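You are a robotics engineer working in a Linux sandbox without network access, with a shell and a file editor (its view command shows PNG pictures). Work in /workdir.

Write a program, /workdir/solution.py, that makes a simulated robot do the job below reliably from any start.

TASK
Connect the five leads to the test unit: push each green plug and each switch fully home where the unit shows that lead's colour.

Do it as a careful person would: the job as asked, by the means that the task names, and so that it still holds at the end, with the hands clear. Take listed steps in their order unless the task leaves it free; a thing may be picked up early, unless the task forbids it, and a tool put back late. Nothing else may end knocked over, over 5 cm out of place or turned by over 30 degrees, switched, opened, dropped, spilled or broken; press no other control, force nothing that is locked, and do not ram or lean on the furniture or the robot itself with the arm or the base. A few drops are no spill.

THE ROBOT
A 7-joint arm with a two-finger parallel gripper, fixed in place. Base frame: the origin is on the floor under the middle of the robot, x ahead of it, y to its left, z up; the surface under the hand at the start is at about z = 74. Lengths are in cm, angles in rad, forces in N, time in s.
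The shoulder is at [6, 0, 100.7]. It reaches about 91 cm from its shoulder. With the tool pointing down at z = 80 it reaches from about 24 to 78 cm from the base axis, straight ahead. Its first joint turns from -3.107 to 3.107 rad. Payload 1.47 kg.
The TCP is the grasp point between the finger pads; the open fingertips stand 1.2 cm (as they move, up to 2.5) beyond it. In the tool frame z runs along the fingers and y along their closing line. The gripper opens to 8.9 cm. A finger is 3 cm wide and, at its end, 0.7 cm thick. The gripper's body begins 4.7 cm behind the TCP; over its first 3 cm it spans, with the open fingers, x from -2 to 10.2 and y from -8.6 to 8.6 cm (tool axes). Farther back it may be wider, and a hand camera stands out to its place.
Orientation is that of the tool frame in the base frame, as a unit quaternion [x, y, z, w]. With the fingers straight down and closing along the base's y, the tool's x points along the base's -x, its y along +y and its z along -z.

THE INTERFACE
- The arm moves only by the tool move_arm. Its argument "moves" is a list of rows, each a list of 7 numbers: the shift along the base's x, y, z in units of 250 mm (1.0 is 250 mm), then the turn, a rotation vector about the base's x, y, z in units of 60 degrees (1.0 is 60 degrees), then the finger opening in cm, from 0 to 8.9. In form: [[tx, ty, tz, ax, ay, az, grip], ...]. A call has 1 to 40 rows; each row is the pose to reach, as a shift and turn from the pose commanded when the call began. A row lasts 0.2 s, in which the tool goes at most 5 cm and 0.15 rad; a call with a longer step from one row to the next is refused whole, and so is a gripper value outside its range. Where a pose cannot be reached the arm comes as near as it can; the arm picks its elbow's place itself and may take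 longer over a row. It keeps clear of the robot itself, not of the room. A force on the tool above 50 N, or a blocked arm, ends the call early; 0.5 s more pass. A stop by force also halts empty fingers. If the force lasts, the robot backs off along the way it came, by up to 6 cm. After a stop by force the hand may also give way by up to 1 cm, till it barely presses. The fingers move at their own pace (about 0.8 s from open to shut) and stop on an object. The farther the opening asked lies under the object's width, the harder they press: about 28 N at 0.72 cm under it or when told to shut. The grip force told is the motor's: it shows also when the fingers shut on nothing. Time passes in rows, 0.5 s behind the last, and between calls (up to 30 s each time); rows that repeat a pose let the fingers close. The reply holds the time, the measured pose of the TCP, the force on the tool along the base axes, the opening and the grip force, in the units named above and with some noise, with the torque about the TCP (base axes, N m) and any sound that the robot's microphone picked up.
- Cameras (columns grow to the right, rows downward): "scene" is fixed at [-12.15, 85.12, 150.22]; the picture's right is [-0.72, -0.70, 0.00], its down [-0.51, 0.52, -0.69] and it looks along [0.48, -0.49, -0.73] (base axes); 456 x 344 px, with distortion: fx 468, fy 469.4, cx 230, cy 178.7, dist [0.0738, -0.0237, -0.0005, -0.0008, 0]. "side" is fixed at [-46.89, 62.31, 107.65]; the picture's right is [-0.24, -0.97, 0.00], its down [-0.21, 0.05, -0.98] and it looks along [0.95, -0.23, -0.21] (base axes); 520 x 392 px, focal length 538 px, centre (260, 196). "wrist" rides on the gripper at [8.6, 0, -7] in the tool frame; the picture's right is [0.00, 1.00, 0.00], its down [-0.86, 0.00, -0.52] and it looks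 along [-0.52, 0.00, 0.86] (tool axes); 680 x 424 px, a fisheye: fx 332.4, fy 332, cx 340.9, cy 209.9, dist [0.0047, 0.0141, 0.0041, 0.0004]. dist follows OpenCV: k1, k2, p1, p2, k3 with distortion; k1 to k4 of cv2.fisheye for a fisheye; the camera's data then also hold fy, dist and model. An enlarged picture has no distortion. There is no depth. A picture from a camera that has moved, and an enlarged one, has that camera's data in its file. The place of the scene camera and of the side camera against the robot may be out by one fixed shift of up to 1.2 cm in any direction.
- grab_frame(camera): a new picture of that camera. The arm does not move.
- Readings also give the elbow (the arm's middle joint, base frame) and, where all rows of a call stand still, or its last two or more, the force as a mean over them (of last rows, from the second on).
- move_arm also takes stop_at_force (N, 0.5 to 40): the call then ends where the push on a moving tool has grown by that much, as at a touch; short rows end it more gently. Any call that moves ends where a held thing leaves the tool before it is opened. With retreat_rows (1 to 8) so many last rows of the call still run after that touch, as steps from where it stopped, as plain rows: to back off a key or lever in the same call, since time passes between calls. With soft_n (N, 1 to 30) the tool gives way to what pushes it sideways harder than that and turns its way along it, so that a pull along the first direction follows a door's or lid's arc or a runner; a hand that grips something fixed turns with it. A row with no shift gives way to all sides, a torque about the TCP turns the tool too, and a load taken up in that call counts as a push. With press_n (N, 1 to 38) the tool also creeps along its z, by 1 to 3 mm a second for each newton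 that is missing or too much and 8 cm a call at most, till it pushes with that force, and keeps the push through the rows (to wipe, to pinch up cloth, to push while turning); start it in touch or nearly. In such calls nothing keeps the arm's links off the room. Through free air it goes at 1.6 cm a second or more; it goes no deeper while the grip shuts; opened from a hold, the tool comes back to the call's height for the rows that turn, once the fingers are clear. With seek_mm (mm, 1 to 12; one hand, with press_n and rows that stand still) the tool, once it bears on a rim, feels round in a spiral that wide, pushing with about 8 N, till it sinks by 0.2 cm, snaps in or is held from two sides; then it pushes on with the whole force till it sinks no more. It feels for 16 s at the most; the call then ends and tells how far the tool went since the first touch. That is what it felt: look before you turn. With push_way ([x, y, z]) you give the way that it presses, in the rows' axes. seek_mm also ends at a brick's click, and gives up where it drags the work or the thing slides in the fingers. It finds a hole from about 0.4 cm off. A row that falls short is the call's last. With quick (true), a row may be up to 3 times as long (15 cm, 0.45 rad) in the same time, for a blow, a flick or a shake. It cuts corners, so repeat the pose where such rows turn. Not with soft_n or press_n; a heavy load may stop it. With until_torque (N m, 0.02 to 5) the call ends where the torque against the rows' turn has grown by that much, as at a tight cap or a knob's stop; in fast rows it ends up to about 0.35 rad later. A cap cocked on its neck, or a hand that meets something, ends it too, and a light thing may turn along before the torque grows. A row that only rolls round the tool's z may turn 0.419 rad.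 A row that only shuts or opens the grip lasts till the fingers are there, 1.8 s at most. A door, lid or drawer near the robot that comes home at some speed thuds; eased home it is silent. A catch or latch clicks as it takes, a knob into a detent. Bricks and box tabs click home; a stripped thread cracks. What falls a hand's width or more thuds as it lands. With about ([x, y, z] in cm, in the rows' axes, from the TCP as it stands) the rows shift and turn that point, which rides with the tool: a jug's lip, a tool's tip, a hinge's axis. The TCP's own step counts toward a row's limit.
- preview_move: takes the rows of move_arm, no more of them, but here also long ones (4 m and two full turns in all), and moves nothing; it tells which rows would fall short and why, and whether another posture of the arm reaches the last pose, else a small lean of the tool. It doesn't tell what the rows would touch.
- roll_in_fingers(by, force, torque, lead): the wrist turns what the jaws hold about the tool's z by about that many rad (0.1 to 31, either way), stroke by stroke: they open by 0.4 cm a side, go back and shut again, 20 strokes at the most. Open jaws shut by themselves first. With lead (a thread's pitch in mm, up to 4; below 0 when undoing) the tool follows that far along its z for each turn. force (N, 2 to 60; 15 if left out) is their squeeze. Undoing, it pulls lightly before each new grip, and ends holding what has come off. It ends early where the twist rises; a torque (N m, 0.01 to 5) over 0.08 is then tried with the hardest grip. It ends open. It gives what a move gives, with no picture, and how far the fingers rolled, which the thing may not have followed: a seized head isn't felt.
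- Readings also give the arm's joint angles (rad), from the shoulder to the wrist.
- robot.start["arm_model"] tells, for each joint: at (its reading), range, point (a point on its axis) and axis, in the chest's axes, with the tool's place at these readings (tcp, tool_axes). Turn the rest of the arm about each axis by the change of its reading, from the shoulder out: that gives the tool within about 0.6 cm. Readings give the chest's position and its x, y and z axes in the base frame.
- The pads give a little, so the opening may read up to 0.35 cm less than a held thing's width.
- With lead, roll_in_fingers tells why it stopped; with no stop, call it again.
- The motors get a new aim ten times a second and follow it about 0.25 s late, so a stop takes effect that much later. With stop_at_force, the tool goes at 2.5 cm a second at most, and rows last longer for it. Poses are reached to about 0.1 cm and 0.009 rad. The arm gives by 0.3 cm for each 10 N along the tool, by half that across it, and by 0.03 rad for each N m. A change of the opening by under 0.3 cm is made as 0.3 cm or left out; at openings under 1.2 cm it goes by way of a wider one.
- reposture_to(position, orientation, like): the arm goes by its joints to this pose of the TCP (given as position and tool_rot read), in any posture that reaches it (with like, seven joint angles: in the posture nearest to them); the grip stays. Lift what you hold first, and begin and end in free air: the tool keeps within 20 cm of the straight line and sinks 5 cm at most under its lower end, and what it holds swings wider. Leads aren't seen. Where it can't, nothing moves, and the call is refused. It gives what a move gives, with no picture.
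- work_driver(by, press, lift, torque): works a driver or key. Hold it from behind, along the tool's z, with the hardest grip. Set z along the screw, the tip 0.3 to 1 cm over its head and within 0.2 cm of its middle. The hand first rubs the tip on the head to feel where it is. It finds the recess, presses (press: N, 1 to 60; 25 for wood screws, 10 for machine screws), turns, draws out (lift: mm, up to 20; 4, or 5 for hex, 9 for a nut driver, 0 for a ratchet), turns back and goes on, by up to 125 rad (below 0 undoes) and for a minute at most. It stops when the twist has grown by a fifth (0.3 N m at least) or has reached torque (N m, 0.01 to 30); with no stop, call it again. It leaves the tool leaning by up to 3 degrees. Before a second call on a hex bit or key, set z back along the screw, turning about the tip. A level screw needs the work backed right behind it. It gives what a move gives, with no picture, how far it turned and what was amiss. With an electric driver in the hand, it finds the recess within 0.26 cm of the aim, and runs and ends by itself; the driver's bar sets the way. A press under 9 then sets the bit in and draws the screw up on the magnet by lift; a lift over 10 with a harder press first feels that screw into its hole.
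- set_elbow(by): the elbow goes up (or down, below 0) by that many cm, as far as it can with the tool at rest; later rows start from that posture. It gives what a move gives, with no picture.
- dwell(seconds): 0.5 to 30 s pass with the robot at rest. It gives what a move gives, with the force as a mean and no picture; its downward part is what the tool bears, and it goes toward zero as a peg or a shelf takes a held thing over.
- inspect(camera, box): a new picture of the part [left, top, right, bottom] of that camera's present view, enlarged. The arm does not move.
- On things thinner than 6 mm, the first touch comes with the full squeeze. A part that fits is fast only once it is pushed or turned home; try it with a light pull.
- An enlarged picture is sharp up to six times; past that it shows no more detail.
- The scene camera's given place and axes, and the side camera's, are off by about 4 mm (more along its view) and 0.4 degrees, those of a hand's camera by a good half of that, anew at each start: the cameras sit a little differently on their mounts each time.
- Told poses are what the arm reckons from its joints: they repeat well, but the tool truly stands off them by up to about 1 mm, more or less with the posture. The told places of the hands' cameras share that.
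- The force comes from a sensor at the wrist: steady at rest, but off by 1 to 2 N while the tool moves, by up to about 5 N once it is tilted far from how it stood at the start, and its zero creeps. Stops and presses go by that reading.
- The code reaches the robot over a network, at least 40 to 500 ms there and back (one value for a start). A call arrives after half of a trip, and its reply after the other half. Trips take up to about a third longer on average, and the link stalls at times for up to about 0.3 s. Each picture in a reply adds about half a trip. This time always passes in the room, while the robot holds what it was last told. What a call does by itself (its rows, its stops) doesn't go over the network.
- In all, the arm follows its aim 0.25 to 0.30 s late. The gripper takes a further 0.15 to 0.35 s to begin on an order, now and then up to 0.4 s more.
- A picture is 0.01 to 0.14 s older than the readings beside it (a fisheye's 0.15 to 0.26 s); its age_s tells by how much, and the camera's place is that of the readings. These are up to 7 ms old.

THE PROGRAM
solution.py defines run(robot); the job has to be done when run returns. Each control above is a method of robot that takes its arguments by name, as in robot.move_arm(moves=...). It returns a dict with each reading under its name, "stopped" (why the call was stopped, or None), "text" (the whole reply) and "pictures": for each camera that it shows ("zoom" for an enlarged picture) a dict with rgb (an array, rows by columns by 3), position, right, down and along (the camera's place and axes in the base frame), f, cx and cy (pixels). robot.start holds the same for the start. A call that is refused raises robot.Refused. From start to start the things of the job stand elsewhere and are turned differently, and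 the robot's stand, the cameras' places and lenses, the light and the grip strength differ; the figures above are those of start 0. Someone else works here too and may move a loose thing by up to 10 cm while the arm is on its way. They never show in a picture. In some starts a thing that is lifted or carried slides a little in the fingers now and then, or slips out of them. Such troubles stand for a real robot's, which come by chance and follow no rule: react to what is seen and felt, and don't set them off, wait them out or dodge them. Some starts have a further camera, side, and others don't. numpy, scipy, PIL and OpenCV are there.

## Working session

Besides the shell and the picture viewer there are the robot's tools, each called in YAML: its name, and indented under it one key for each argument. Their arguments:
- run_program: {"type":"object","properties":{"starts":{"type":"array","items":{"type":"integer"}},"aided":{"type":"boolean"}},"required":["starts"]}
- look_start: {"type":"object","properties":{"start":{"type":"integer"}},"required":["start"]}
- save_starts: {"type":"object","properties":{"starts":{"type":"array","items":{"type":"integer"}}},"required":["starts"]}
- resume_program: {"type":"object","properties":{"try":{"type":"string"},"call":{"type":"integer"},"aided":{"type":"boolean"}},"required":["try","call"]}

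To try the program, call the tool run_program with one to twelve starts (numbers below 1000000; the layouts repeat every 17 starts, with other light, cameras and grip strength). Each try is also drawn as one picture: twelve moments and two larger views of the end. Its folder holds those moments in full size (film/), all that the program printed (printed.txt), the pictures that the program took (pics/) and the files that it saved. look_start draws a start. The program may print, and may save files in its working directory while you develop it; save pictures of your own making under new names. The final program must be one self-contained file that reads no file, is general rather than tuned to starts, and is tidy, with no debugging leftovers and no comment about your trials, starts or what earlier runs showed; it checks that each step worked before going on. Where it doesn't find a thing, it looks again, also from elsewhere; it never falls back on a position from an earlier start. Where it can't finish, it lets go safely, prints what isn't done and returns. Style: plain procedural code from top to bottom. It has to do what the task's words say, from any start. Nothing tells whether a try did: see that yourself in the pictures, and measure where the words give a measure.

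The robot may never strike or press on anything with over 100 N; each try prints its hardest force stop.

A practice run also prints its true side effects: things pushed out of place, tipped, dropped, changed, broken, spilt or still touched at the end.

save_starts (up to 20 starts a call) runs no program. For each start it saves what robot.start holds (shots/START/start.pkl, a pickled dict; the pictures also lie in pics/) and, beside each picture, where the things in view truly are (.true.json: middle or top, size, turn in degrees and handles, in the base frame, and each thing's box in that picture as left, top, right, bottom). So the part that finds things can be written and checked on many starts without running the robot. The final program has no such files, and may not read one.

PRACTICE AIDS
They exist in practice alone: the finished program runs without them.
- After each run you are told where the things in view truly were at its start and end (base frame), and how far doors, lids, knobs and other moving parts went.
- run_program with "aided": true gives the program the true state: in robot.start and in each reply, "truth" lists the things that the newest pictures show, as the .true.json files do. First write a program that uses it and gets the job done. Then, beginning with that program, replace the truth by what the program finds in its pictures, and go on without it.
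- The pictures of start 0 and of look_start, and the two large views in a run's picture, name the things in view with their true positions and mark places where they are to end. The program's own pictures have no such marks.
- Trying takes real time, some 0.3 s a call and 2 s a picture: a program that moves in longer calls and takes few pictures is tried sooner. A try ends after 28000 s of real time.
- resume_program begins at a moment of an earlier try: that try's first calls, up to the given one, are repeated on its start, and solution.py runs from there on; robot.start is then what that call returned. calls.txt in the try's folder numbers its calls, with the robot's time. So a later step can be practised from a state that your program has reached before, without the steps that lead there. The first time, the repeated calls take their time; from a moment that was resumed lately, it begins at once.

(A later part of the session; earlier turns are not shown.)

run_program:
  starts: [3]

```text
start 3: the program ran to its end; ended at 23 s after 23 calls; force stops 0; side effects: none; picture: runs/003_start3/film.png
truly, at the start (base frame, cm): white test lead middle [38.7, 19.7, 74.3]; white lead plug middle [48.7, 27.1, 74.7], turned -66.0 degrees; white lead switch middle [51.8, 22.9, 74.5], turned -66.0 degrees; red test lead middle [39.3, 11.8, 74.3]; red lead plug middle [50.7, 16.9, 74.7], turned -78.0 degrees; red lead switch middle [52.7, 12.2, 74.5], turned -78.0 degrees; orange test lead middle [42.3, 2.1, 74.3]; orange lead plug middle [54.5, 5.0, 74.7], turned -89.0 degrees; orange lead switch middle [55.7, 0.0, 74.5], turned -89.0 degrees; blue test lead middle [37.2, -6.7, 74.3]; blue lead plug middle [49.3, -3.8, 74.7], turned -88.0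 degrees; blue lead switch middle [50.5, -8.7, 74.5], turned -88.0 degrees; yellow test lead middle [44.3, -26.8, 74.3]; yellow lead plug middle [55.0, -20.4, 74.7], turned -71.0 degrees; yellow lead switch middle [57.6, -24.8, 74.5], turned -71.0 degrees; yellow tray middle [56.5, 42.5, 75.2], turned -90.0 degrees
truly, at the end (base frame, cm): white test lead middle [38.7, 19.7, 74.3]; white lead plug middle [48.7, 27.1, 74.7], turned -66.0 degrees; white lead switch middle [51.8, 22.9, 74.5], turned -66.0 degrees; red test lead middle [39.3, 11.8, 74.3]; red lead plug middle [50.7, 16.9, 74.7], turned -78.0 degrees; red lead switch middle [52.7, 12.2, 74.5], turned -78.0 degrees; orange test lead middle [42.3, 2.1, 74.3]; orange lead plug middle [54.5, 5.0, 74.7], turned -89.0 degrees; orange lead switch middle [55.7, 0.0, 74.5], turned -89.0 degrees; blue test lead middle [37.2, -6.7, 74.3]; blue lead plug middle [49.3, -3.8, 74.7], turned -88.0 degrees; blue lead switch middle [50.5, -8.7, 74.5], turned -88.0 degrees; yellow test lead middle [44.3, -26.8, 74.3]; yellow lead plug middle [55.0, -20.4, 74.7], turned -71.0 degrees; yellow lead switch middle [57.6, -24.8, 74.5], turned -71.0 degrees; yellow tray middle [56.5, 42.5, 75.2], turned -90.0 degrees
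2, 'cx': 737.4, 'cy': 220.8, 'age_s': 0.244}
[58.01, 3.97, 82.0] None [1.881, -0.773, -1.962, 2.293, -1.157, 0.332, -2.993]
[49.02 -2.09 84.  ] 0.239
5.92 times; it has an f, cx and cy of its own {'position': array([49.02, -2.09, 84.01]), 'right': array([-0.565 ,  0.8251,  0.0019]), 'down': array([0.4142, 0.2817, 0.8655]), 'along': array([ 0.7135,  0.4898, -0.5009]), 'f': 1966.5, 'cx': 251.1, 'cy': 59.6, 'age_s': 0.239}
5.39 times; it has an f, cx and cy of its own {'position': array([49.02, -2.1 , 84.01]), 'right': array([-0.5649,  0.8251,  0.0019]), 'down': array([0.4143, 0.2817, 0.8655]), 'along': array([ 0.7135,  0.4898, -0.5009]), 'f': 1792.7, 'cx': 967.4, 'cy': 272.6, 'age_s': 0.249}
[54.02, 3.96, 83.96] None [2.072, -0.597, -1.895, 2.122, -0.721, 0.946, -2.552]
[45.43  4.05 90.99] 0.234
[54.27, 6.25, 82.27] None [1.836, -1.744, -1.422, 2.196, -1.557, 1.489, -3.065]
[47.48 -1.38 86.46] 0.22
3.40 times; it has an f, cx and cy of its own {'position': array([47.47, -1.36, 86.46]), 'right': array([-0.7234,  0.6847,  0.0889]), 'down': array([0.5081, 0.4406, 0.7401]), 'along': array([ 0.4675,  0.5806, -0.6666]), 'f': 1130.8, 'cx': 492.9, 'cy': 542.9, 'age_s': 0.243}
3.40 times; it has an f, cx and cy of its own {'position': array([47.47, -1.36, 86.46]), 'right': array([-0.7234,  0.6847,  0.0889]), 'down': array([0.5082, 0.4407, 0.74  ]), 'along': array([ 0.4675,  0.5805, -0.6667]), 'f': 1130.8, 'cx': 939.5, 'cy': 755.9, 'age_s': 0.229}
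5.30 times; it has an f, cx and cy of its own {'position': array([47.48, -1.36, 86.46]), 'right': array([-0.7234,  0.6847,  0.0888]), 'down': array([0.5081, 0.4407, 0.74  ]), 'along': array([ 0.4675,  0.5805, -0.6667]), 'f': 1761.6, 'cx': 855.4, 'cy': -126.1, 'age_s': 0.239}
[54.26, 1.35, 82.23] None [2.119, -1.388, -1.518, 1.838, -1.29, 1.782, -1.733]
[48.61  6.76 90.13] 0.224
[58.74, 3.32, 84.27] None [2.983, -1.417, -1.806, 0.464, -1.138, 2.351, -2.229]
[57.99  8.76 93.91] 0.23
3.40 times; it has an f, cx and cy of its own {'position': array([57.99,  8.77, 93.91]), 'right': array([ 0.3535,  0.827 , -0.4373]), 'down': array([ 0.9006, -0.4272, -0.0799]), 'along': array([-0.2529, -0.3656, -0.8958]), 'f': 1130.8, 'cx': 79.7, 'cy': 339.4, 'age_s': 0.229}
4.57 times; it has an f, cx and cy of its own {'position': array([57.99,  8.77, 93.91]), 'right': array([ 0.3534,  0.827 , -0.4374]), 'down': array([ 0.9007, -0.4271, -0.0799]), 'along': array([-0.2529, -0.3656, -0.8958]), 'f': 1520.5, 'cx': 304.2, 'cy': 93.6, 'age_s': 0.229}
```

```bash
cd /workdir && ls runs/003_start3/pics/*.png; python3 -c "
import cv2,numpy as np,glob
fs=sorted(glob.glob('runs/003_start3/pics/*zoom.png'))
ims=[cv2.imread(f) for f in fs]
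print([i.shape for i in ims])
cv2.imwrite('tmp/a.png',np.vstack([np.hstack(ims[:2]),np.hstack(ims[2:4])]))
cv2.imwrite('tmp/b.png',np.vstack([np.hstack(ims[4:6]),np.hstack(ims[7:9])]))
fs=sorted(glob.glob('runs/003_start3/pics/*wrist.png'))
ims=[cv2.imread(f) for f in fs]
cv2.imwrite('tmp/c.png',np.vstack([np.hstack(ims[1:3]),np.hstack(ims[3:5])]))
"
```

```text
runs/003_start3/pics/000_scene.png
runs/003_start3/pics/000_side.png
runs/003_start3/pics/000_wrist.png
runs/003_start3/pics/002_wrist.png
runs/003_start3/pics/004_wrist.png
runs/003_start3/pics/005_zoom.png
runs/003_start3/pics/007_zoom.png
runs/003_start3/pics/009_wrist.png
runs/003_start3/pics/010_zoom.png
runs/003_start3/pics/011_zoom.png
runs/003_start3/pics/014_wrist.png
runs/003_start3/pics/016_wrist.png
runs/003_start3/pics/017_zoom.png
runs/003_start3/pics/018_zoom.png
runs/003_start3/pics/019_zoom.png
runs/003_start3/pics/022_wrist.png
runs/003_start3/pics/024_wrist.png
runs/003_start3/pics/025_zoom.png
runs/003_start3/pics/026_zoom.png
[(680, 680, 3), (680, 680, 3), (680, 680, 3), (680, 680, 3), (680, 680, 3), (680, 680, 3), (680, 680, 3), (680, 680, 3), (680, 680, 3)]
```

View /workdir/tmp/a.png

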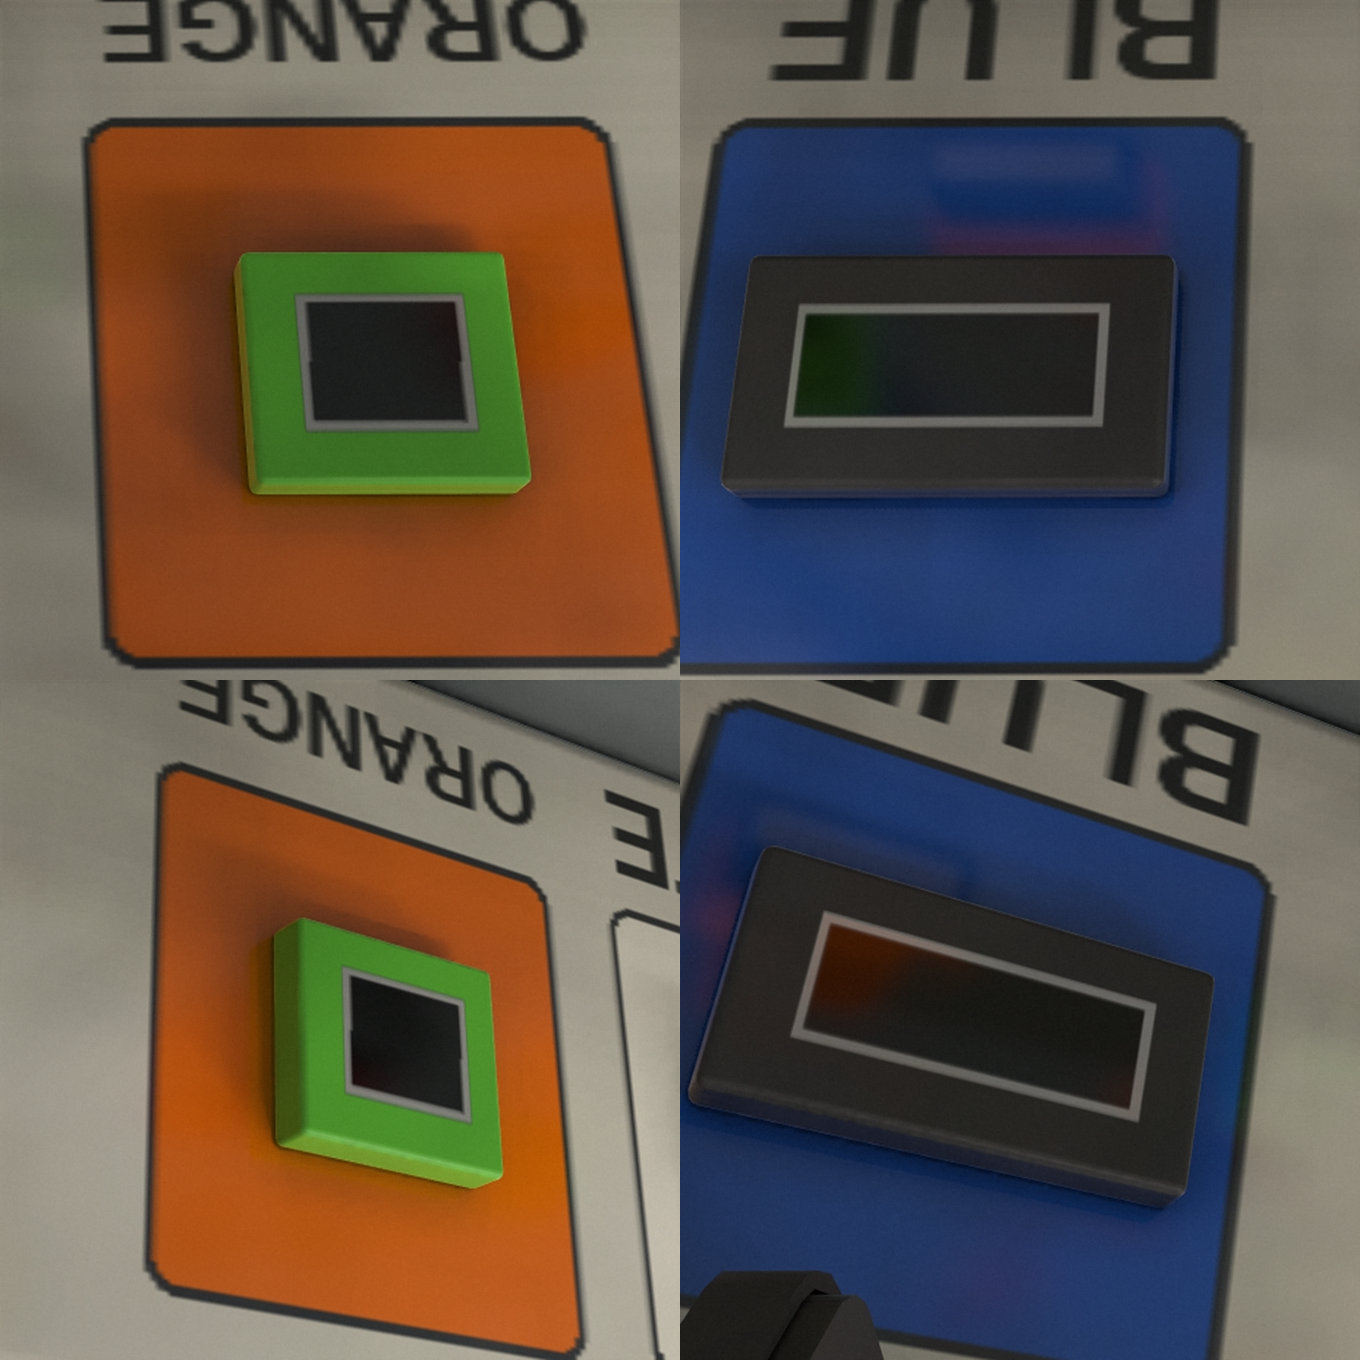

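View /workdir/tmp/b.png

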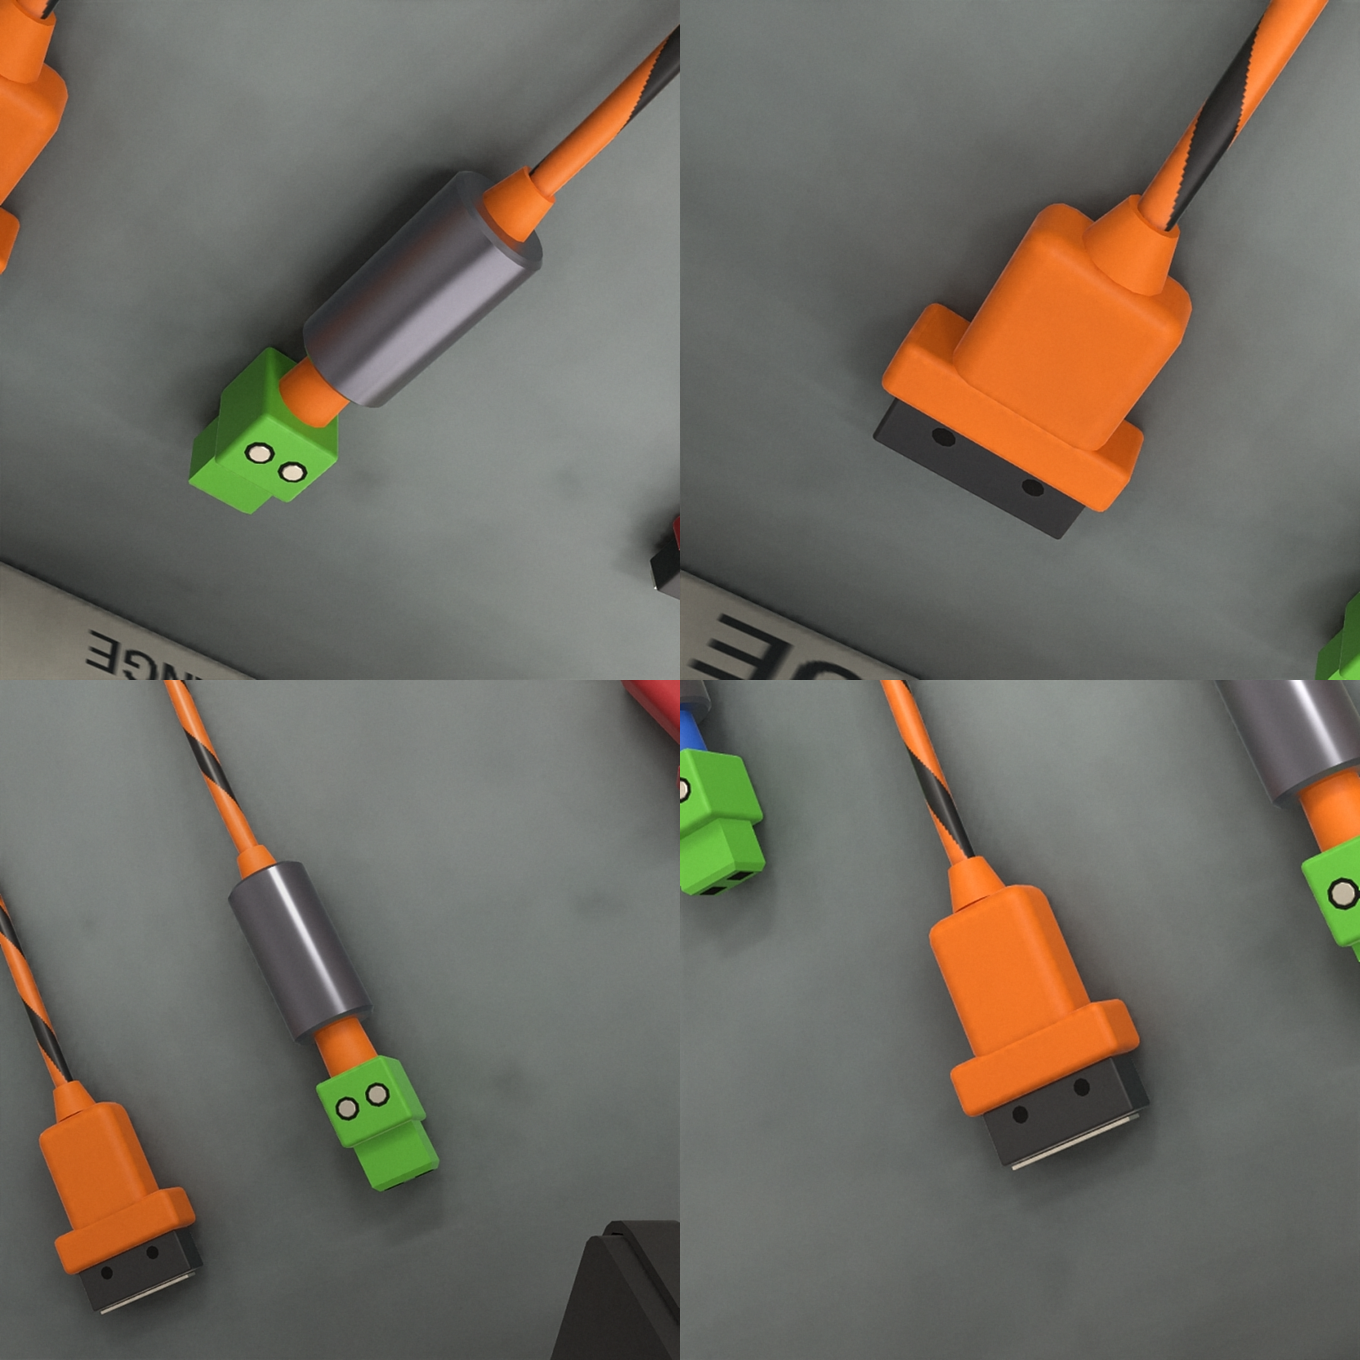

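View /workdir/tmp/c.png

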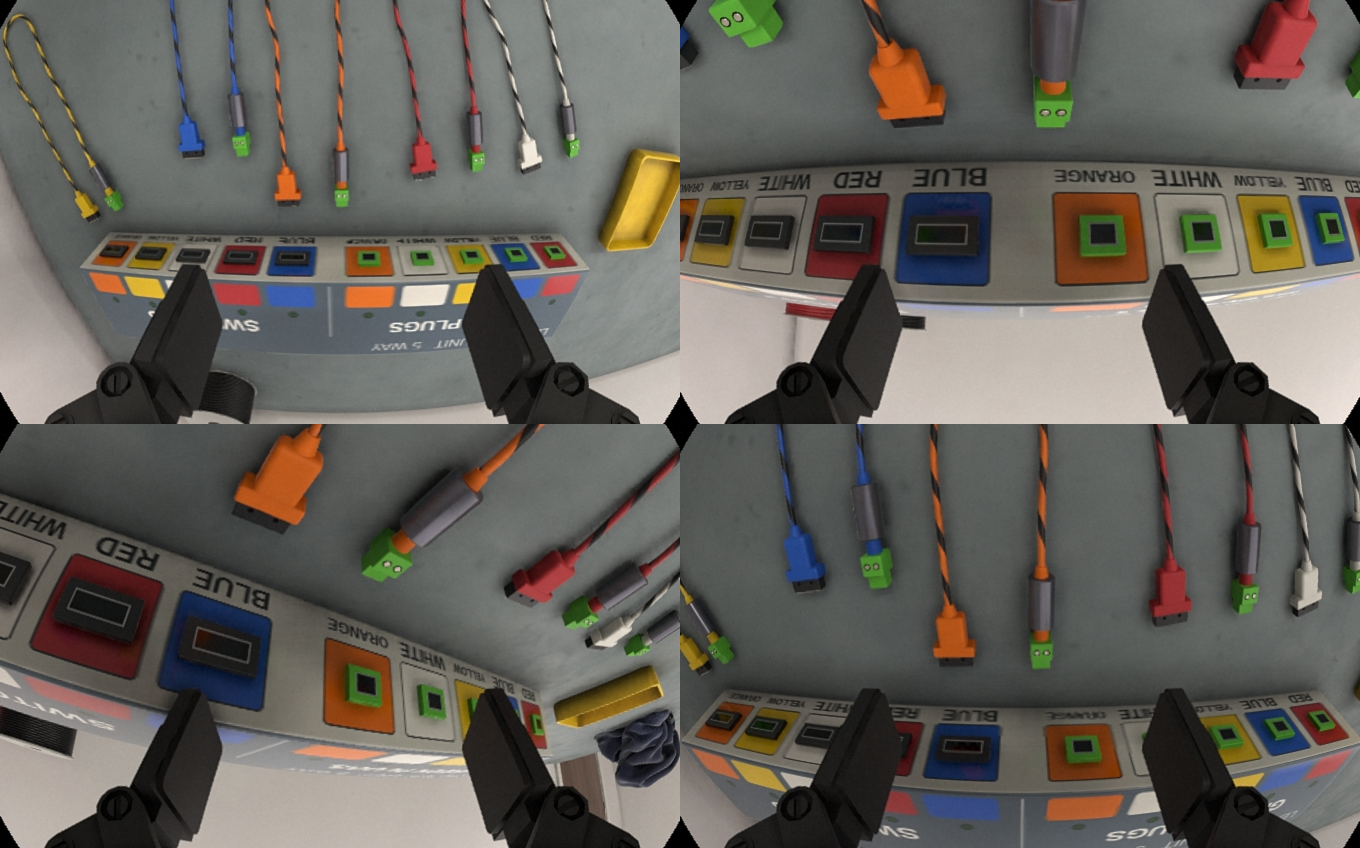

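```bash
cd /workdir && cat > tri.py <<'EOF'
import json,numpy as np
def cam(f):
    d=json.load(open(f)); return {k:(np.array(v,float) if isinstance(v,list) else v) for k,v in d.items()}
def ray(c,u,v):
    d=c['along']+(u-c['cx'])/c['f']*c['right']+(v-c['cy'])/c['f']*c['down']; return d/np.linalg.norm(d)
def tri(obs):
    A=np.zeros((3,3));b=np.zeros(3)
    for c,u,v in obs:
        d=ray(c,u,v);M=np.eye(3)-np.outer(d,d);A+=M;b+=M@c['position']
    P=np.linalg.solve(A,b)
    e=max(np.linalg.norm(np.cross(P-c['position'],ray(c,u,v))) for c,u,v in obs)
    return P,e
def hit(c,u,v,ax,val):
    d=ray(c,u,v); return c['position']+d*(val-c['position'][ax])/d[ax]
EOF
python3 -c "
from tri import *
np.set_printoptions(precision=3,suppress=True)
C=lambda n:cam(f'runs/003_start3/pics/{n}_zoom.json')
a,b=C('005'),C('010')
print('green rim')
for p,q in zip([(295,295),(464,295),(478,431),(306,431)],[(342,286),(465,321),(470,443),(345,413)]): print(*tri([(a,*p),(b,*q)]))
print('green block')
for p,q in zip([(241,253),(504,253),(530,480),(255,480)],[(302,238),(490,291),(503,493),(306,452)]): print(*tri([(a,*p),(b,*q)]))
print('green hole')
for p in [(305,302),(455,302),(468,422),(314,422)]: print(hit(a,*p,0,61.3))
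print('patch')
for p in [(85,122),(605,122),(680,662),(107,662)]: print(hit(a,*p,0,61.75))
a,b=C('007'),C('011')
print('black rim')
for p,q in zip([(799,304),(1110,304),(1103,427),(784,427)],[(824,911),(1157,1003),(1138,1122),(790,1034)]): print(*tri([(a,p[0]-680,p[1]),(b,q[0]-680,q[1]-680)]))
print('black block')
for p,q in zip([(751,256),(1175,256),(1168,485),(722,485)],[(765,845),(1214,975),(1185,1192),(695,1085)]): print(*tri([(a,p[0]-680,p[1]),(b,q[0]-680,q[1]-680)]))
print('black hole')
for p in [(806,313),(1099,313),(1093,416),(794,416)]: print(hit(a,p[0]-680,p[1],0,61.3))
print('patch')
for p in [(722,122),(1248,122),(1228,668)]: print(hit(a,p[0]-680,p[1],0,61.75))
print('plug')
a,b,c=C('017'),C('025'),cam('runs/002_start3/pics/010_zoom.json')
for n,p,q,r in [('screwL',(259,453),(347,428),(1194-680,1290-680)),('screwR',(292,472),(377,415),(1233-680,1290-680)),('topFL',(216,463),(343,466),(1172-680,1316-680)),('topFR',(289,501),(414,436),(1255-680,1316-680)),('topBL',(266,406),(317,407),(1170-680,1260-680)),('topBR',(339,449),(387,378),(1258-680,1260-680)),('noseL',(189,482),(373,504),(1170-680,1343-680)),('noseR',(250,514),(430,479),(1239-680,1343-680))]:
    print(n,*tri([(a,*p),(b,*q),(c,*r)]))
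print('switch')
a,b=C('018'),C('026')
for n,p,q,r in [('dotL',(943,437),(1020,1114),(823,1310)),('dotR',(1033,487),(1081,1087),(889,1309)),('noseL',(873,436),(1003,1164),(791,1335)),('noseR',(1060,539),(1128,1109),(929,1333)),('flFL',(882,386),(966,1115),(772,1302)),('flFR',(1105,512),(1124,1047),(938,1300)),('flBL',(905,352),(951,1070),(766,1269)),('flBR',(1131,477),(1108,1006),(940,1267)),('boBL',(1040,245),(931,930),(779,1155)),('boBR',(1183,335),(1028,893),(903,1152))]:
    print(n,*tri([(a,p[0]-680,p[1]),(b,q[0]-680,q[1]-680),(c,r[0]-680,r[1]-680)]))
"
```

```text
green rim
[61.196  7.192 77.36 ] 0.0048969101706922
[61.194  8.532 77.365] 0.0054571214988328514
[61.213  8.522 78.471] 0.004243868748777912
[61.204  7.192 78.474] 0.00765540001806391
green block
[61.21   6.792 77.005] 0.013448337209318144
[61.266  8.913 76.973] 0.003907583505695691
[61.241  8.883 78.844] 0.004677469781746423
[61.174  6.769 78.879] 0.01992804070379036
green hole
[61.3    7.288 77.377]
[61.3    8.485 77.381]
[61.3    8.478 78.371]
[61.3    7.279 78.368]
patch
[61.75   5.636 75.584]
[61.75  10.08  75.599]
[61.75  10.026 80.149]
[61.75   5.636 80.14 ]
black rim
[61.192 -0.784 77.411] 0.00542247254757157
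[61.178  1.66  77.417] 0.0004609347445334887
[61.201  1.661 78.409] 0.0027862512342044427
[61.194 -0.787 78.398] 0.00437948068931271
black block
[61.304 -1.254 76.965] 0.006861531882871084
[61.326  2.129 76.956] 0.004307168956155119
[61.373  2.152 78.809] 0.010044030781619098
[61.343 -1.251 78.829] 0.01187446321816536
black hole
[61.3   -0.76  77.443]
[61.3    1.556 77.449]
[61.3    1.56  78.291]
[61.3   -0.755 78.285]
patch
[61.75  -1.825 75.575]
[61.75   2.636 75.589]
[61.75   2.626 80.144]
plug
screwL [56.232  4.928 75.225] 0.1639848664939414
screwR [56.227  5.476 75.228] 0.1623720757135533
topFL [56.763  4.628 75.205] 0.16593473194021405
topFR [56.764  5.86  75.157] 0.17234535164799494
topBL [55.7    4.571 75.092] 0.19451085550695454
topBR [55.723  5.825 75.031] 0.2122529018289747
noseL [57.52   4.72  74.934] 0.1758284509465969
noseR [57.489  5.748 74.95 ] 0.18101089634022124
switch
dotL [57.172 -0.586 74.594] 0.17955812605730506
dotR [57.149  0.426 74.59 ] 0.174689858414647
noseL [57.707 -1.133 74.557] 0.18022983264240722
noseR [57.637  0.994 74.608] 0.16665168571922723
flFL [56.904 -1.311 74.713] 0.1765205396520981
flFR [56.898  1.207 74.632] 0.19022805429728526
flBL [56.266 -1.294 74.758] 0.1790473338071986
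flBR [56.31   1.213 74.562] 0.21112938539149456
boBL [54.328 -0.866 74.659] 0.15087819259758425
boBR [54.403  0.717 74.407] 0.19876142844706743
```

```bash
cd /workdir && cat > lib0.py <<'EOF'
import numpy as np, cv2, pickle, math
from scipy.spatial.transform import Rotation as Rot
np.set_printoptions(precision=3, suppress=True)

def tool_R(yaw, pitch=0.0):
    R0 = np.array([[-1., 0, 0], [0, 1, 0], [0, 0, -1]])
    return Rot.from_euler('z', yaw).as_matrix() @ Rot.from_euler('y', -pitch).as_matrix() @ R0

class Arm:
    def __init__(s, robot):
        s.r = robot; s.last = robot.start; s.g = s.last['gripper_width'] if s.last['gripper_width'] > 2 else 0.0
    @property
    def p(s): return np.array(s.last['position'], float)
    @property
    def R(s): return Rot.from_quat(s.last['tool_rot']).as_matrix()
    def rows(s, d, w, g, step, hold):
        n = int(max(1, math.ceil(np.linalg.norm(d) / step), math.ceil(np.linalg.norm(w) / 0.13)))
        rows = [list(d * k / n / 25) + list(w * k / n / (math.pi / 3)) + [g] for k in range(1, n + 1)]
        rows += [rows[-1]] * hold
        return [[float(v) for v in r] for r in rows]
    def go(s, p=None, R=None, g=None, step=4.0, hold=1, **kw):
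        d = np.zeros(3) if p is None else np.array(p, float) - s.p
        w = np.zeros(3) if R is None else Rot.from_matrix(R @ s.R.T).as_rotvec()
        s.g = s.g if g is None else g
        s.last = s.r.move_arm(moves=s.rows(d, w, s.g, step, hold), **kw)
        return s.last
    def by(s, d, **kw): return s.go(s.p + d, **kw)
    def say(s, tag):
        r = s.last
        extra = [l for l in r['text'].split('\n') if l.split(':')[0] not in ('time_s','position','tool_rot','wrist_force','torque','gripper_width','grip_force','joint angles','elbow','chest position','chest axes',"joints allow a turn about the tool's z of")]
        print(tag, r['time_s'], r['position'], 'F', r['wrist_force'], 'T', r['torque'], 'w', r['gripper_width'], r['grip_force'], 'j7', r['joint angles'][6], r['stopped'], extra)

def project(pic, P):
    P = np.atleast_2d(np.asarray(P, float)) - pic['position']
    x, y, z = P @ pic['right'], P @ pic['down'], P @ pic['along']
    m = pic.get('model')
    if m == 'fisheye':
        r = np.hypot(x, y) + 1e-12; t = np.arctan2(r, z); k = pic['dist']
        s = t * (1 + k[0]*t**2 + k[1]*t**4 + k[2]*t**6 + k[3]*t**8) / r
        a, b = x * s, y * s
    elif m == 'radial':
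        a, b = x / z, y / z; k = pic['dist']; r2 = a*a + b*b
        s = 1 + k[0]*r2 + k[1]*r2*r2
        a, b = a*s + 2*k[2]*a*b + k[3]*(r2 + 2*a*a), b*s + k[2]*(r2 + 2*b*b) + 2*k[3]*a*b
    else:
        a, b = x / z, y / z
    return np.stack([pic['f'] * a + pic['cx'], pic.get('fy', pic['f']) * b + pic['cy']], -1)

def zoom_at(robot, wrist, P, half):
    u, v = project(wrist, P)[0]
    box = [int(round(c)) for c in (u - half, v - half, u + half, v + half)]
    return robot.inspect(camera='wrist', box=box)
EOF
cat lib0.py > solution.py; cat >> solution.py <<'EOF'

def run(robot):
    a = Arm(robot)
    out = []
    def zoom(box=[266, 170, 416, 320]):
        r = robot.inspect(camera='wrist', box=box); out.append(r)
        print([(t['name'], t['centre'], t.get('yaw'), t.get('tilt'), t.get('foot_top_z')) for t in r['truth'] if t['name'] in ('orange lead plug', 'orange lead switch')])
    a.go([52, -14.5, 85], tool_R(0))
    for g in (5.0, 3.0, 1.5):
        a.go([52, -14.5, 77.2], g=g, hold=4)
        a.by([0, 0, -2], step=0.1, stop_at_force=3); a.say('touch %.1f' % g)
        a.by([0, 0, 1])
    a.go([52, -14.5, 82])
    c, h = np.array([54.5, 5.0]), math.radians(1)
    d = np.array([math.cos(h), math.sin(h)])
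    p = c - 0.0 * d
    a.go([*p, 82], tool_R(h), g=3.0); a.go([*p, 76.7], step=2); a.go([*p, 76.7], tool_R(h)); a.say('down')
    zoom()
    a.go(g=0.0, hold=4); a.say('grip')
    zoom()
    a.go([*p, 80.0], step=1); a.say('lift')
    a.go([57.5, 7.86, 80.0], tool_R(0), step=1); a.go([57.5, 7.86, 79.9], tool_R(0), hold=3); a.say('before')
    zoom()
    for k in range(9):
        a.by([0.2, 0, 0], step=0.1, hold=3); a.say('push')
        if abs(a.last['wrist_force'][0]) > 30: break
    zoom()
    a.go(g=3.0, hold=4); a.say('open')
    a.by([-1, 0, 4]); a.say('up')
    out.append(robot.grab_frame(camera='wrist'))
    zoom([266, 120, 416, 270])
    pickle.dump(out, open('out.pkl', 'wb'))
EOF
```

```text
(no output)
```

run_program:
  starts: [3]
  aided: true

```text
start 3: the program ran to its end; ended at 56 s after 35 calls; force stops 0; side effects: none; picture: runs/004_start3/film.png
truly, at the start (base frame, cm): white test lead middle [38.7, 19.7, 74.3]; white lead plug middle [48.7, 27.1, 74.7], turned -66.0 degrees; white lead switch middle [51.8, 22.9, 74.5], turned -66.0 degrees; red test lead middle [39.3, 11.8, 74.3]; red lead plug middle [50.7, 16.9, 74.7], turned -78.0 degrees; red lead switch middle [52.7, 12.2, 74.5], turned -78.0 degrees; orange test lead middle [42.3, 2.1, 74.3]; orange lead plug middle [54.5, 5.0, 74.7], turned -89.0 degrees; orange lead switch middle [55.7, 0.0, 74.5], turned -89.0 degrees; blue test lead middle [37.2, -6.7, 74.3]; blue lead plug middle [49.3, -3.8, 74.7], turned -88.0 degrees; blue lead switch middle [50.5, -8.7, 74.5], turned -88.0 degrees; yellow test lead middle [44.3, -26.8, 74.3]; yellow lead plug middle [55.0, -20.4, 74.7], turned -71.0 degrees; yellow lead switch middle [57.6, -24.8, 74.5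], turned -71.0 degrees; yellow tray middle [56.5, 42.5, 75.2], turned -90.0 degrees
truly, at the end (base frame, cm): white test lead middle [38.7, 19.7, 74.3]; white lead plug middle [48.7, 27.1, 74.7], turned -66.0 degrees; white lead switch middle [51.8, 22.9, 74.5], turned -66.0 degrees; red test lead middle [39.3, 11.9, 74.3]; red lead plug middle [50.7, 16.9, 74.7], turned -78.0 degrees; red lead switch middle [52.7, 12.3, 74.5], turned -78.0 degrees; orange test lead middle [44.6, 5.9, 74.4]; orange lead plug middle [58.4, 11.1, 74.7], turned -81.0 degrees; orange lead switch middle [55.8, -0.1, 74.5], turned -88.0 degrees; blue test lead middle [37.2, -6.7, 74.3]; blue lead plug middle [49.3, -3.8, 74.7], turned -88.0 degrees; blue lead switch middle [50.5, -8.7, 74.5], turned -88.0 degrees; yellow test lead middle [44.3, -26.8, 74.3]; yellow lead plug middle [55.0, -20.4, 74.7], turned -71.0 degrees; yellow lead switch middle [57.6, -24.8, 74.5], turned -71.0 degrees; yellow tray middle [56.5, 42.5, 75.2], turned -90.0 degrees
plug', [54.5, 5.0, 74.7], -89.0, 90, [74.0, 75.4]), ('orange lead switch', [55.7, 0.0, 74.5], -89.0, 90, [74.0, 75.0])]
grip 28.1 [54.5, 5.02, 76.69] F [0.1, 0.2, 0.2] T [-0.02, 0.01, 0.01] w 1.41 28.5 j7 -2.339 None ['mean force: [0.05, 0.17, 0.19]']
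[('orange lead plug', [54.5, 5.0, 74.7], -89.0, 90, [74.0, 75.4]), ('orange lead switch', [55.7, 0.0, 74.5], -89.0, 90, [74.0, 75.0])]
lift 30.2 [54.49, 4.93, 80.06] F [0.1, -0.1, 0.1] T [0.01, 0.02, -0.01] w 1.41 28.1 j7 -2.375 None []
before 33.6 [57.51, 7.88, 79.93] F [0.5, 0.1, -0.4] T [-0.02, 0.06, 0.0] w 1.41 28.1 j7 -2.342 None ['mean force: [0.56, 0.06, -0.39]']
[('orange lead plug', [57.5, 7.9, 77.9], -90.0, 90, [77.2, 78.7]), ('orange lead switch', [55.7, 0.0, 74.5], -87.0, 90, [74.0, 75.0])]
push 35.9 [57.66, 7.88, 79.94] F [0.3, 0.1, -0.5] T [-0.02, 0.05, 0.01] w 1.41 27.9 j7 -2.342 None ['mean force: [0.22, 0.15, -0.48]']
push 37.8 [57.89, 7.83, 79.9] F [0.1, 0.3, -0.3] T [-0.06, 0.0, 0.01] w 1.41 27.9 j7 -2.346 None ['mean force: [0.14, 0.3, -0.38]']
push 39.7 [58.09, 7.85, 79.89] F [-0.1, 0.3, -0.6] T [-0.03, 0.0, 0.01] w 1.41 27.8 j7 -2.349 None ['mean force: [-0.19, 0.29, -0.53]']
push 41.6 [58.1, 7.88, 79.88] F [-4.4, -1.1, 0.0] T [-0.05, 0.07, -0.03] w 1.41 28.1 j7 -2.351 None ['mean force: [-4.46, -1.12, 0.07]']
push 43.5 [58.1, 7.87, 79.89] F [-9.3, -1.6, 1.9] T [-0.03, 0.1, -0.03] w 1.41 28.2 j7 -2.354 None ['mean force: [-9.36, -1.57, 1.84]']
push 45.5 [58.1, 7.91, 79.85] F [-13.3, -2.6, 2.9] T [-0.03, 0.16, -0.05] w 1.41 28.0 j7 -2.356 None ['mean force: [-13.35, -2.53, 2.82]']
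push 47.4 [58.11, 7.92, 79.81] F [-16.2, -2.6, 3.9] T [-0.04, 0.15, -0.04] w 1.41 28.1 j7 -2.358 None ['mean force: [-16.32, -2.58, 4.08]']
push 49.3 [58.15, 7.97, 79.75] F [-20.2, -1.9, 4.6] T [-0.08, 0.27, -0.06] w 1.41 28.3 j7 -2.361 None ['mean force: [-20.25, -1.85, 4.59]']
push 51.2 [58.17, 7.98, 79.73] F [-24.6, -2.8, 5.9] T [-0.09, 0.4, -0.09] w 1.41 27.3 j7 -2.365 None ['mean force: [-24.66, -2.86, 5.73]']
[('orange lead plug', [58.0, 8.0, 77.8], -90.0, 90, [77.1, 78.5]), ('orange lead switch', [55.7, 0.0, 74.5], -87.0, 90, [74.0, 75.0])]
open 54.2 [58.17, 7.98, 79.71] F [-0.1, 0.2, 0.2] T [-0.02, -0.01, 0.01] w 2.96 0.1 j7 -2.363 None ['mean force: [-0.15, 0.14, 0.1]']
up 55.5 [58.24, 7.84, 83.98] F [0.4, -0.2, -0.2] T [0.03, 0.05, -0.01] w 2.96 0.1 j7 -2.375 None []
[('orange lead plug', [58.4, 11.1, 74.7], -81.0, 90, [74.0, 75.4]), ('orange lead switch', [55.8, -0.1, 74.5], -88.0, 90, [74.0, 75.0])]
```

```bash
cd /workdir; cat runs/004_start3/printed.txt | cut -c1-260; cat > mont.py <<'EOF'
import sys,cv2,numpy as np,glob
# usage: mont.py out cols size files...
out,cols,size=sys.argv[1],int(sys.argv[2]),int(sys.argv[3])
fs=sys.argv[4:]
ims=[]
for f in fs:
    im=cv2.imread(f); s=size/max(im.shape[:2]); im=cv2.resize(im,None,fx=s,fy=s,interpolation=cv2.INTER_AREA)
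    cv2.putText(im,f.split('/')[-1][:-4],(4,14),0,0.5,(0,255,255),1); ims.append(im)
H=max(i.shape[0] for i in ims);W=max(i.shape[1] for i in ims)
ims=[cv2.copyMakeBorder(i,0,H-i.shape[0],0,W-i.shape[1],0) for i in ims]
while len(ims)%cols: ims.append(ims[0]*0)
cv2.imwrite(out,np.vstack([np.hstack(ims[i:i+cols]) for i in range(0,len(ims),cols)]))
EOF
python3 mont.py tmp/a.png 3 500 runs/004_start3/pics/*zoom.png $(ls runs/004_start3/pics/*wrist.png | tail -1)
```

```text
touch 5.0 7.7 [51.99, -14.54, 76.29] F [-0.1, -0.1, 0.7] T [0.0, 0.03, 0.02] w 4.99 0.1 j7 -2.714 stopped in row 12: the force on the tool changed by as much as was asked; the commanded pose now lies on the row's line, as far along as the tool got ["stopped in
touch 3.0 13.2 [52.01, -14.53, 76.52] F [-0.2, -0.1, 0.5] T [0.02, 0.0, 0.01] w 3.01 0.0 j7 -2.716 stopped in row 10: the force on the tool changed by as much as was asked; the commanded pose now lies on the row's line, as far along as the tool got ["stopped i
touch 1.5 18.5 [51.96, -14.52, 76.55] F [0.1, 0.1, 0.2] T [-0.02, 0.04, 0.01] w 1.47 0.1 j7 -2.714 stopped in row 9: the force on the tool changed by as much as was asked; the commanded pose now lies on the row's line, as far along as the tool got ["stopped in
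down 25.5 [54.5, 5.01, 76.7] F [0.0, 0.2, 0.1] T [-0.03, 0.0, 0.01] w 3.01 0.2 j7 -2.339 None []
[('orange lead plug', [54.5, 5.0, 74.7], -89.0, 90, [74.0, 75.4]), ('orange lead switch', [55.7, 0.0, 74.5], -89.0, 90, [74.0, 75.0])]
grip 28.1 [54.5, 5.02, 76.69] F [0.1, 0.2, 0.2] T [-0.02, 0.01, 0.01] w 1.41 28.5 j7 -2.339 None ['mean force: [0.05, 0.17, 0.19]']
[('orange lead plug', [54.5, 5.0, 74.7], -89.0, 90, [74.0, 75.4]), ('orange lead switch', [55.7, 0.0, 74.5], -89.0, 90, [74.0, 75.0])]
lift 30.2 [54.49, 4.93, 80.06] F [0.1, -0.1, 0.1] T [0.01, 0.02, -0.01] w 1.41 28.1 j7 -2.375 None []
before 33.6 [57.51, 7.88, 79.93] F [0.5, 0.1, -0.4] T [-0.02, 0.06, 0.0] w 1.41 28.1 j7 -2.342 None ['mean force: [0.56, 0.06, -0.39]']
[('orange lead plug', [57.5, 7.9, 77.9], -90.0, 90, [77.2, 78.7]), ('orange lead switch', [55.7, 0.0, 74.5], -87.0, 90, [74.0, 75.0])]
push 35.9 [57.66, 7.88, 79.94] F [0.3, 0.1, -0.5] T [-0.02, 0.05, 0.01] w 1.41 27.9 j7 -2.342 None ['mean force: [0.22, 0.15, -0.48]']
push 37.8 [57.89, 7.83, 79.9] F [0.1, 0.3, -0.3] T [-0.06, 0.0, 0.01] w 1.41 27.9 j7 -2.346 None ['mean force: [0.14, 0.3, -0.38]']
push 39.7 [58.09, 7.85, 79.89] F [-0.1, 0.3, -0.6] T [-0.03, 0.0, 0.01] w 1.41 27.8 j7 -2.349 None ['mean force: [-0.19, 0.29, -0.53]']
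push 41.6 [58.1, 7.88, 79.88] F [-4.4, -1.1, 0.0] T [-0.05, 0.07, -0.03] w 1.41 28.1 j7 -2.351 None ['mean force: [-4.46, -1.12, 0.07]']
push 43.5 [58.1, 7.87, 79.89] F [-9.3, -1.6, 1.9] T [-0.03, 0.1, -0.03] w 1.41 28.2 j7 -2.354 None ['mean force: [-9.36, -1.57, 1.84]']
push 45.5 [58.1, 7.91, 79.85] F [-13.3, -2.6, 2.9] T [-0.03, 0.16, -0.05] w 1.41 28.0 j7 -2.356 None ['mean force: [-13.35, -2.53, 2.82]']
push 47.4 [58.11, 7.92, 79.81] F [-16.2, -2.6, 3.9] T [-0.04, 0.15, -0.04] w 1.41 28.1 j7 -2.358 None ['mean force: [-16.32, -2.58, 4.08]']
push 49.3 [58.15, 7.97, 79.75] F [-20.2, -1.9, 4.6] T [-0.08, 0.27, -0.06] w 1.41 28.3 j7 -2.361 None ['mean force: [-20.25, -1.85, 4.59]']
push 51.2 [58.17, 7.98, 79.73] F [-24.6, -2.8, 5.9] T [-0.09, 0.4, -0.09] w 1.41 27.3 j7 -2.365 None ['mean force: [-24.66, -2.86, 5.73]']
[('orange lead plug', [58.0, 8.0, 77.8], -90.0, 90, [77.1, 78.5]), ('orange lead switch', [55.7, 0.0, 74.5], -87.0, 90, [74.0, 75.0])]
open 54.2 [58.17, 7.98, 79.71] F [-0.1, 0.2, 0.2] T [-0.02, -0.01, 0.01] w 2.96 0.1 j7 -2.363 None ['mean force: [-0.15, 0.14, 0.1]']
up 55.5 [58.24, 7.84, 83.98] F [0.4, -0.2, -0.2] T [0.03, 0.05, -0.01] w 2.96 0.1 j7 -2.375 None []
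[('orange lead plug', [58.4, 11.1, 74.7], -81.0, 90, [74.0, 75.4]), ('orange lead switch', [55.8, -0.1, 74.5], -88.0, 90, [74.0, 75.0])]
```

View /workdir/tmp/a.png

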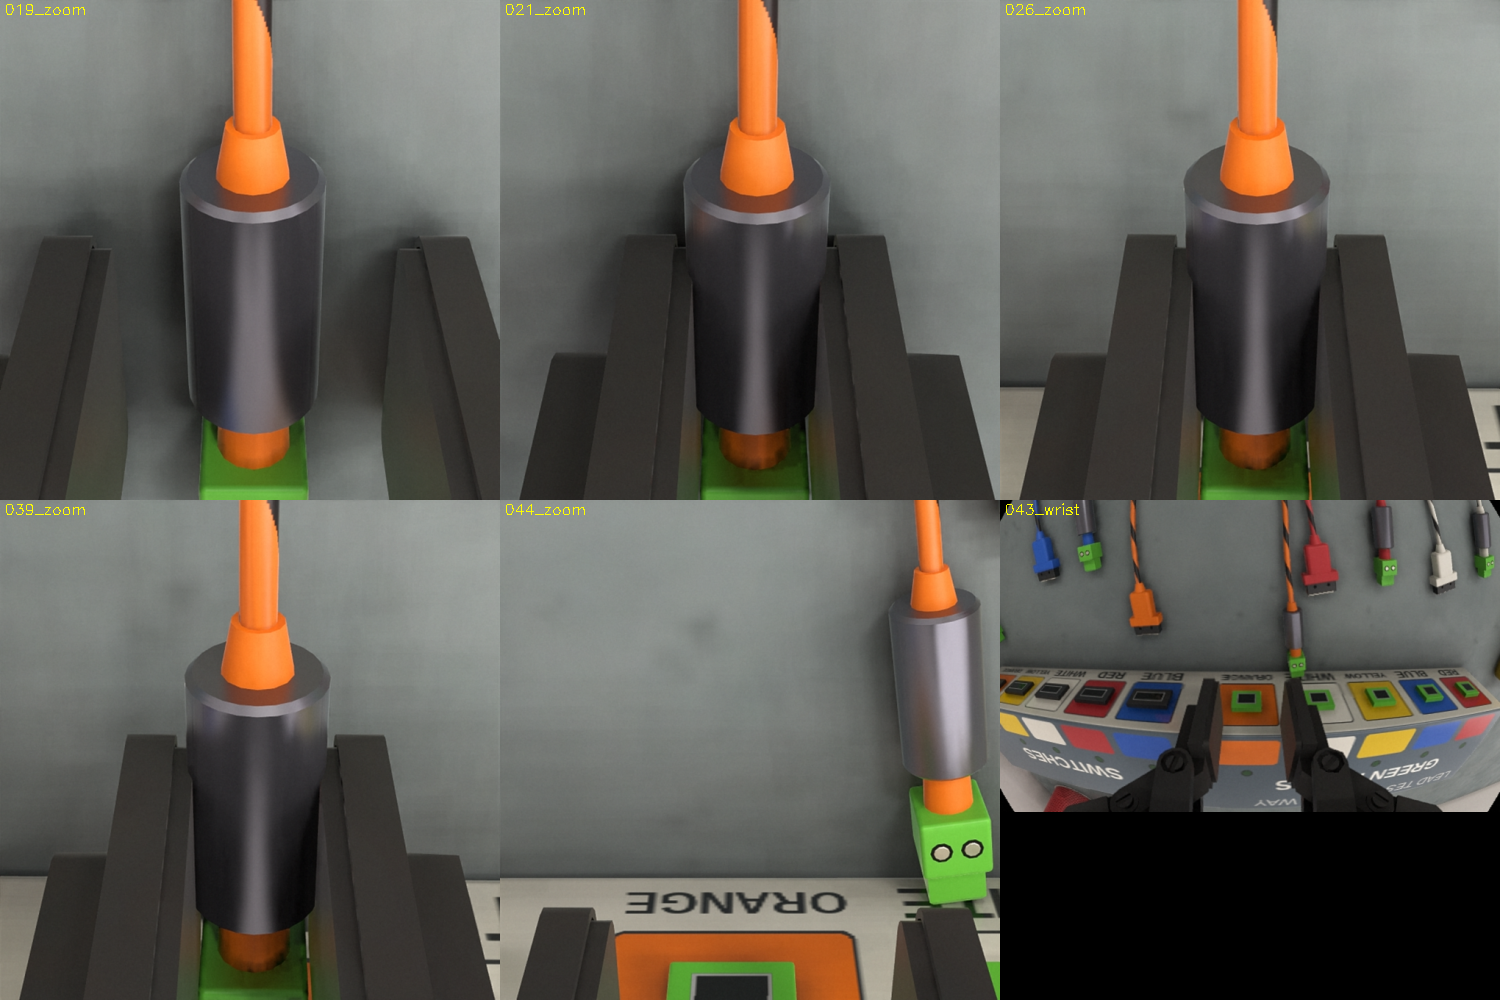

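```bash
cd /workdir && python3 -c "
from tri import *
import pickle,cv2
from scipy.spatial.transform import Rotation as Rot
np.set_printoptions(precision=3,suppress=True)
out=pickle.load(open('runs/004_start3/out.pkl','rb'))
for r in out:
    p=list(r['pictures'].values())[0]
    R=Rot.from_quat(r['tool_rot']).as_matrix()
    print(r['position'],r['tool_rot'],R.T@(p['position']-r['position']),R.T@p['right'],R.T@p['along'],p['f'],p['cx'],p['cy'])
c=out[-1]['pictures']['zoom']
k=680/500
for u,v in [(693-500,975-500),(774-500,975-500)]: print(hit(c,u*k,v*k,0,61.2))
c=out[3]['pictures']['zoom']
print(hit(c,257*k,185*k,2,77.9))
c=out[0]['pictures']['zoom']
print(hit(c,253*k,185*k,2,74.7),hit(c,254*k,490*k,2,75.4))
c=out[-1]['pictures']['zoom']
print(hit(c,(942-500)*k,(853-500)*k,2,75.4),hit(c,(973-500)*k,(849-500)*k,2,75.4))
"
cat runs/004_start3/printed.txt | head -1
```

```text
touch 5.0 7.7 [51.99, -14.54, 76.29] F [-0.1, -0.1, 0.7] T [0.0, 0.03, 0.02] w 4.99 0.1 j7 -2.714 stopped in row 12: the force on the tool changed by as much as was asked; the commanded pose now lies on the row's line, as far along as the tool got ["stopped in row 12: the force on the tool changed by as much as was asked; the commanded pose now lies on the row's line, as far along as the tool got"]Traceback (most recent call last):
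  File "<string>", line 9, in <module>
    R=Rot.from_quat(r['tool_rot']).as_matrix()
                    ~^^^^^^^^^^^^
KeyError: 'tool_rot'
```

```bash
cd /workdir && python3 -c "
from tri import *
import pickle,cv2
from scipy.spatial.transform import Rotation as Rot
np.set_printoptions(precision=3,suppress=True)
out=pickle.load(open('runs/004_start3/out.pkl','rb'))
print(out[0].keys(), out[-2].keys())
for r in out:
    p=list(r['pictures'].values())[0]
    print(p['position'],p['right'],p['along'],p['f'],p['cx'],p['cy'])
c=out[-1]['pictures']['zoom']
k=680/500
for u,v in [(693-500,975-500),(774-500,975-500)]: print(hit(c,u*k,v*k,0,61.2))
c=out[3]['pictures']['zoom']
print(hit(c,257*k,185*k,2,77.9))
c=out[0]['pictures']['zoom']
print(hit(c,253*k,185*k,2,74.7),hit(c,254*k,490*k,2,75.4))
c=out[-1]['pictures']['zoom']
print(hit(c,(942-500)*k,(853-500)*k,2,75.4),hit(c,(973-500)*k,(849-500)*k,2,75.4))
"
```

```text
dict_keys(['stopped', 'text', '4.30 times; it has an f, cx and cy of its own', 'truth', 'pictures']) dict_keys(['stopped', 'text', 'taken', 'truth', 'pictures'])
[45.94  4.92 83.73] [-0.019  1.    -0.001] [ 0.515  0.009 -0.857] 1427.8 339.2 177.5
[45.93  4.92 83.73] [-0.019  1.    -0.001] [ 0.515  0.009 -0.857] 1427.8 339.2 177.5
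[48.97  7.93 86.99] [-0.003  1.    -0.001] [ 0.513  0.001 -0.859] 1427.8 339.2 177.5
[49.82  8.02 87.03] [-0.007  1.    -0.005] [ 0.489 -0.001 -0.873] 1427.8 339.2 177.5
[49.72  7.94 91.01] [ 0.002  1.    -0.   ] [ 0.511 -0.001 -0.86 ] 332.4 340.9 209.9
[49.73  7.93 91.  ] [ 0.002  1.    -0.   ] [ 0.511 -0.001 -0.86 ] 1445.4 339.5 409.3
[61.2    6.965 77.341]
[61.2    8.306 77.344]
[55.574  8.092 77.9  ]
[52.02   5.064 74.7  ] [55.826  5.154 75.4  ]
[60.073 11.287 75.4  ] [59.99  11.824 75.4  ]
```

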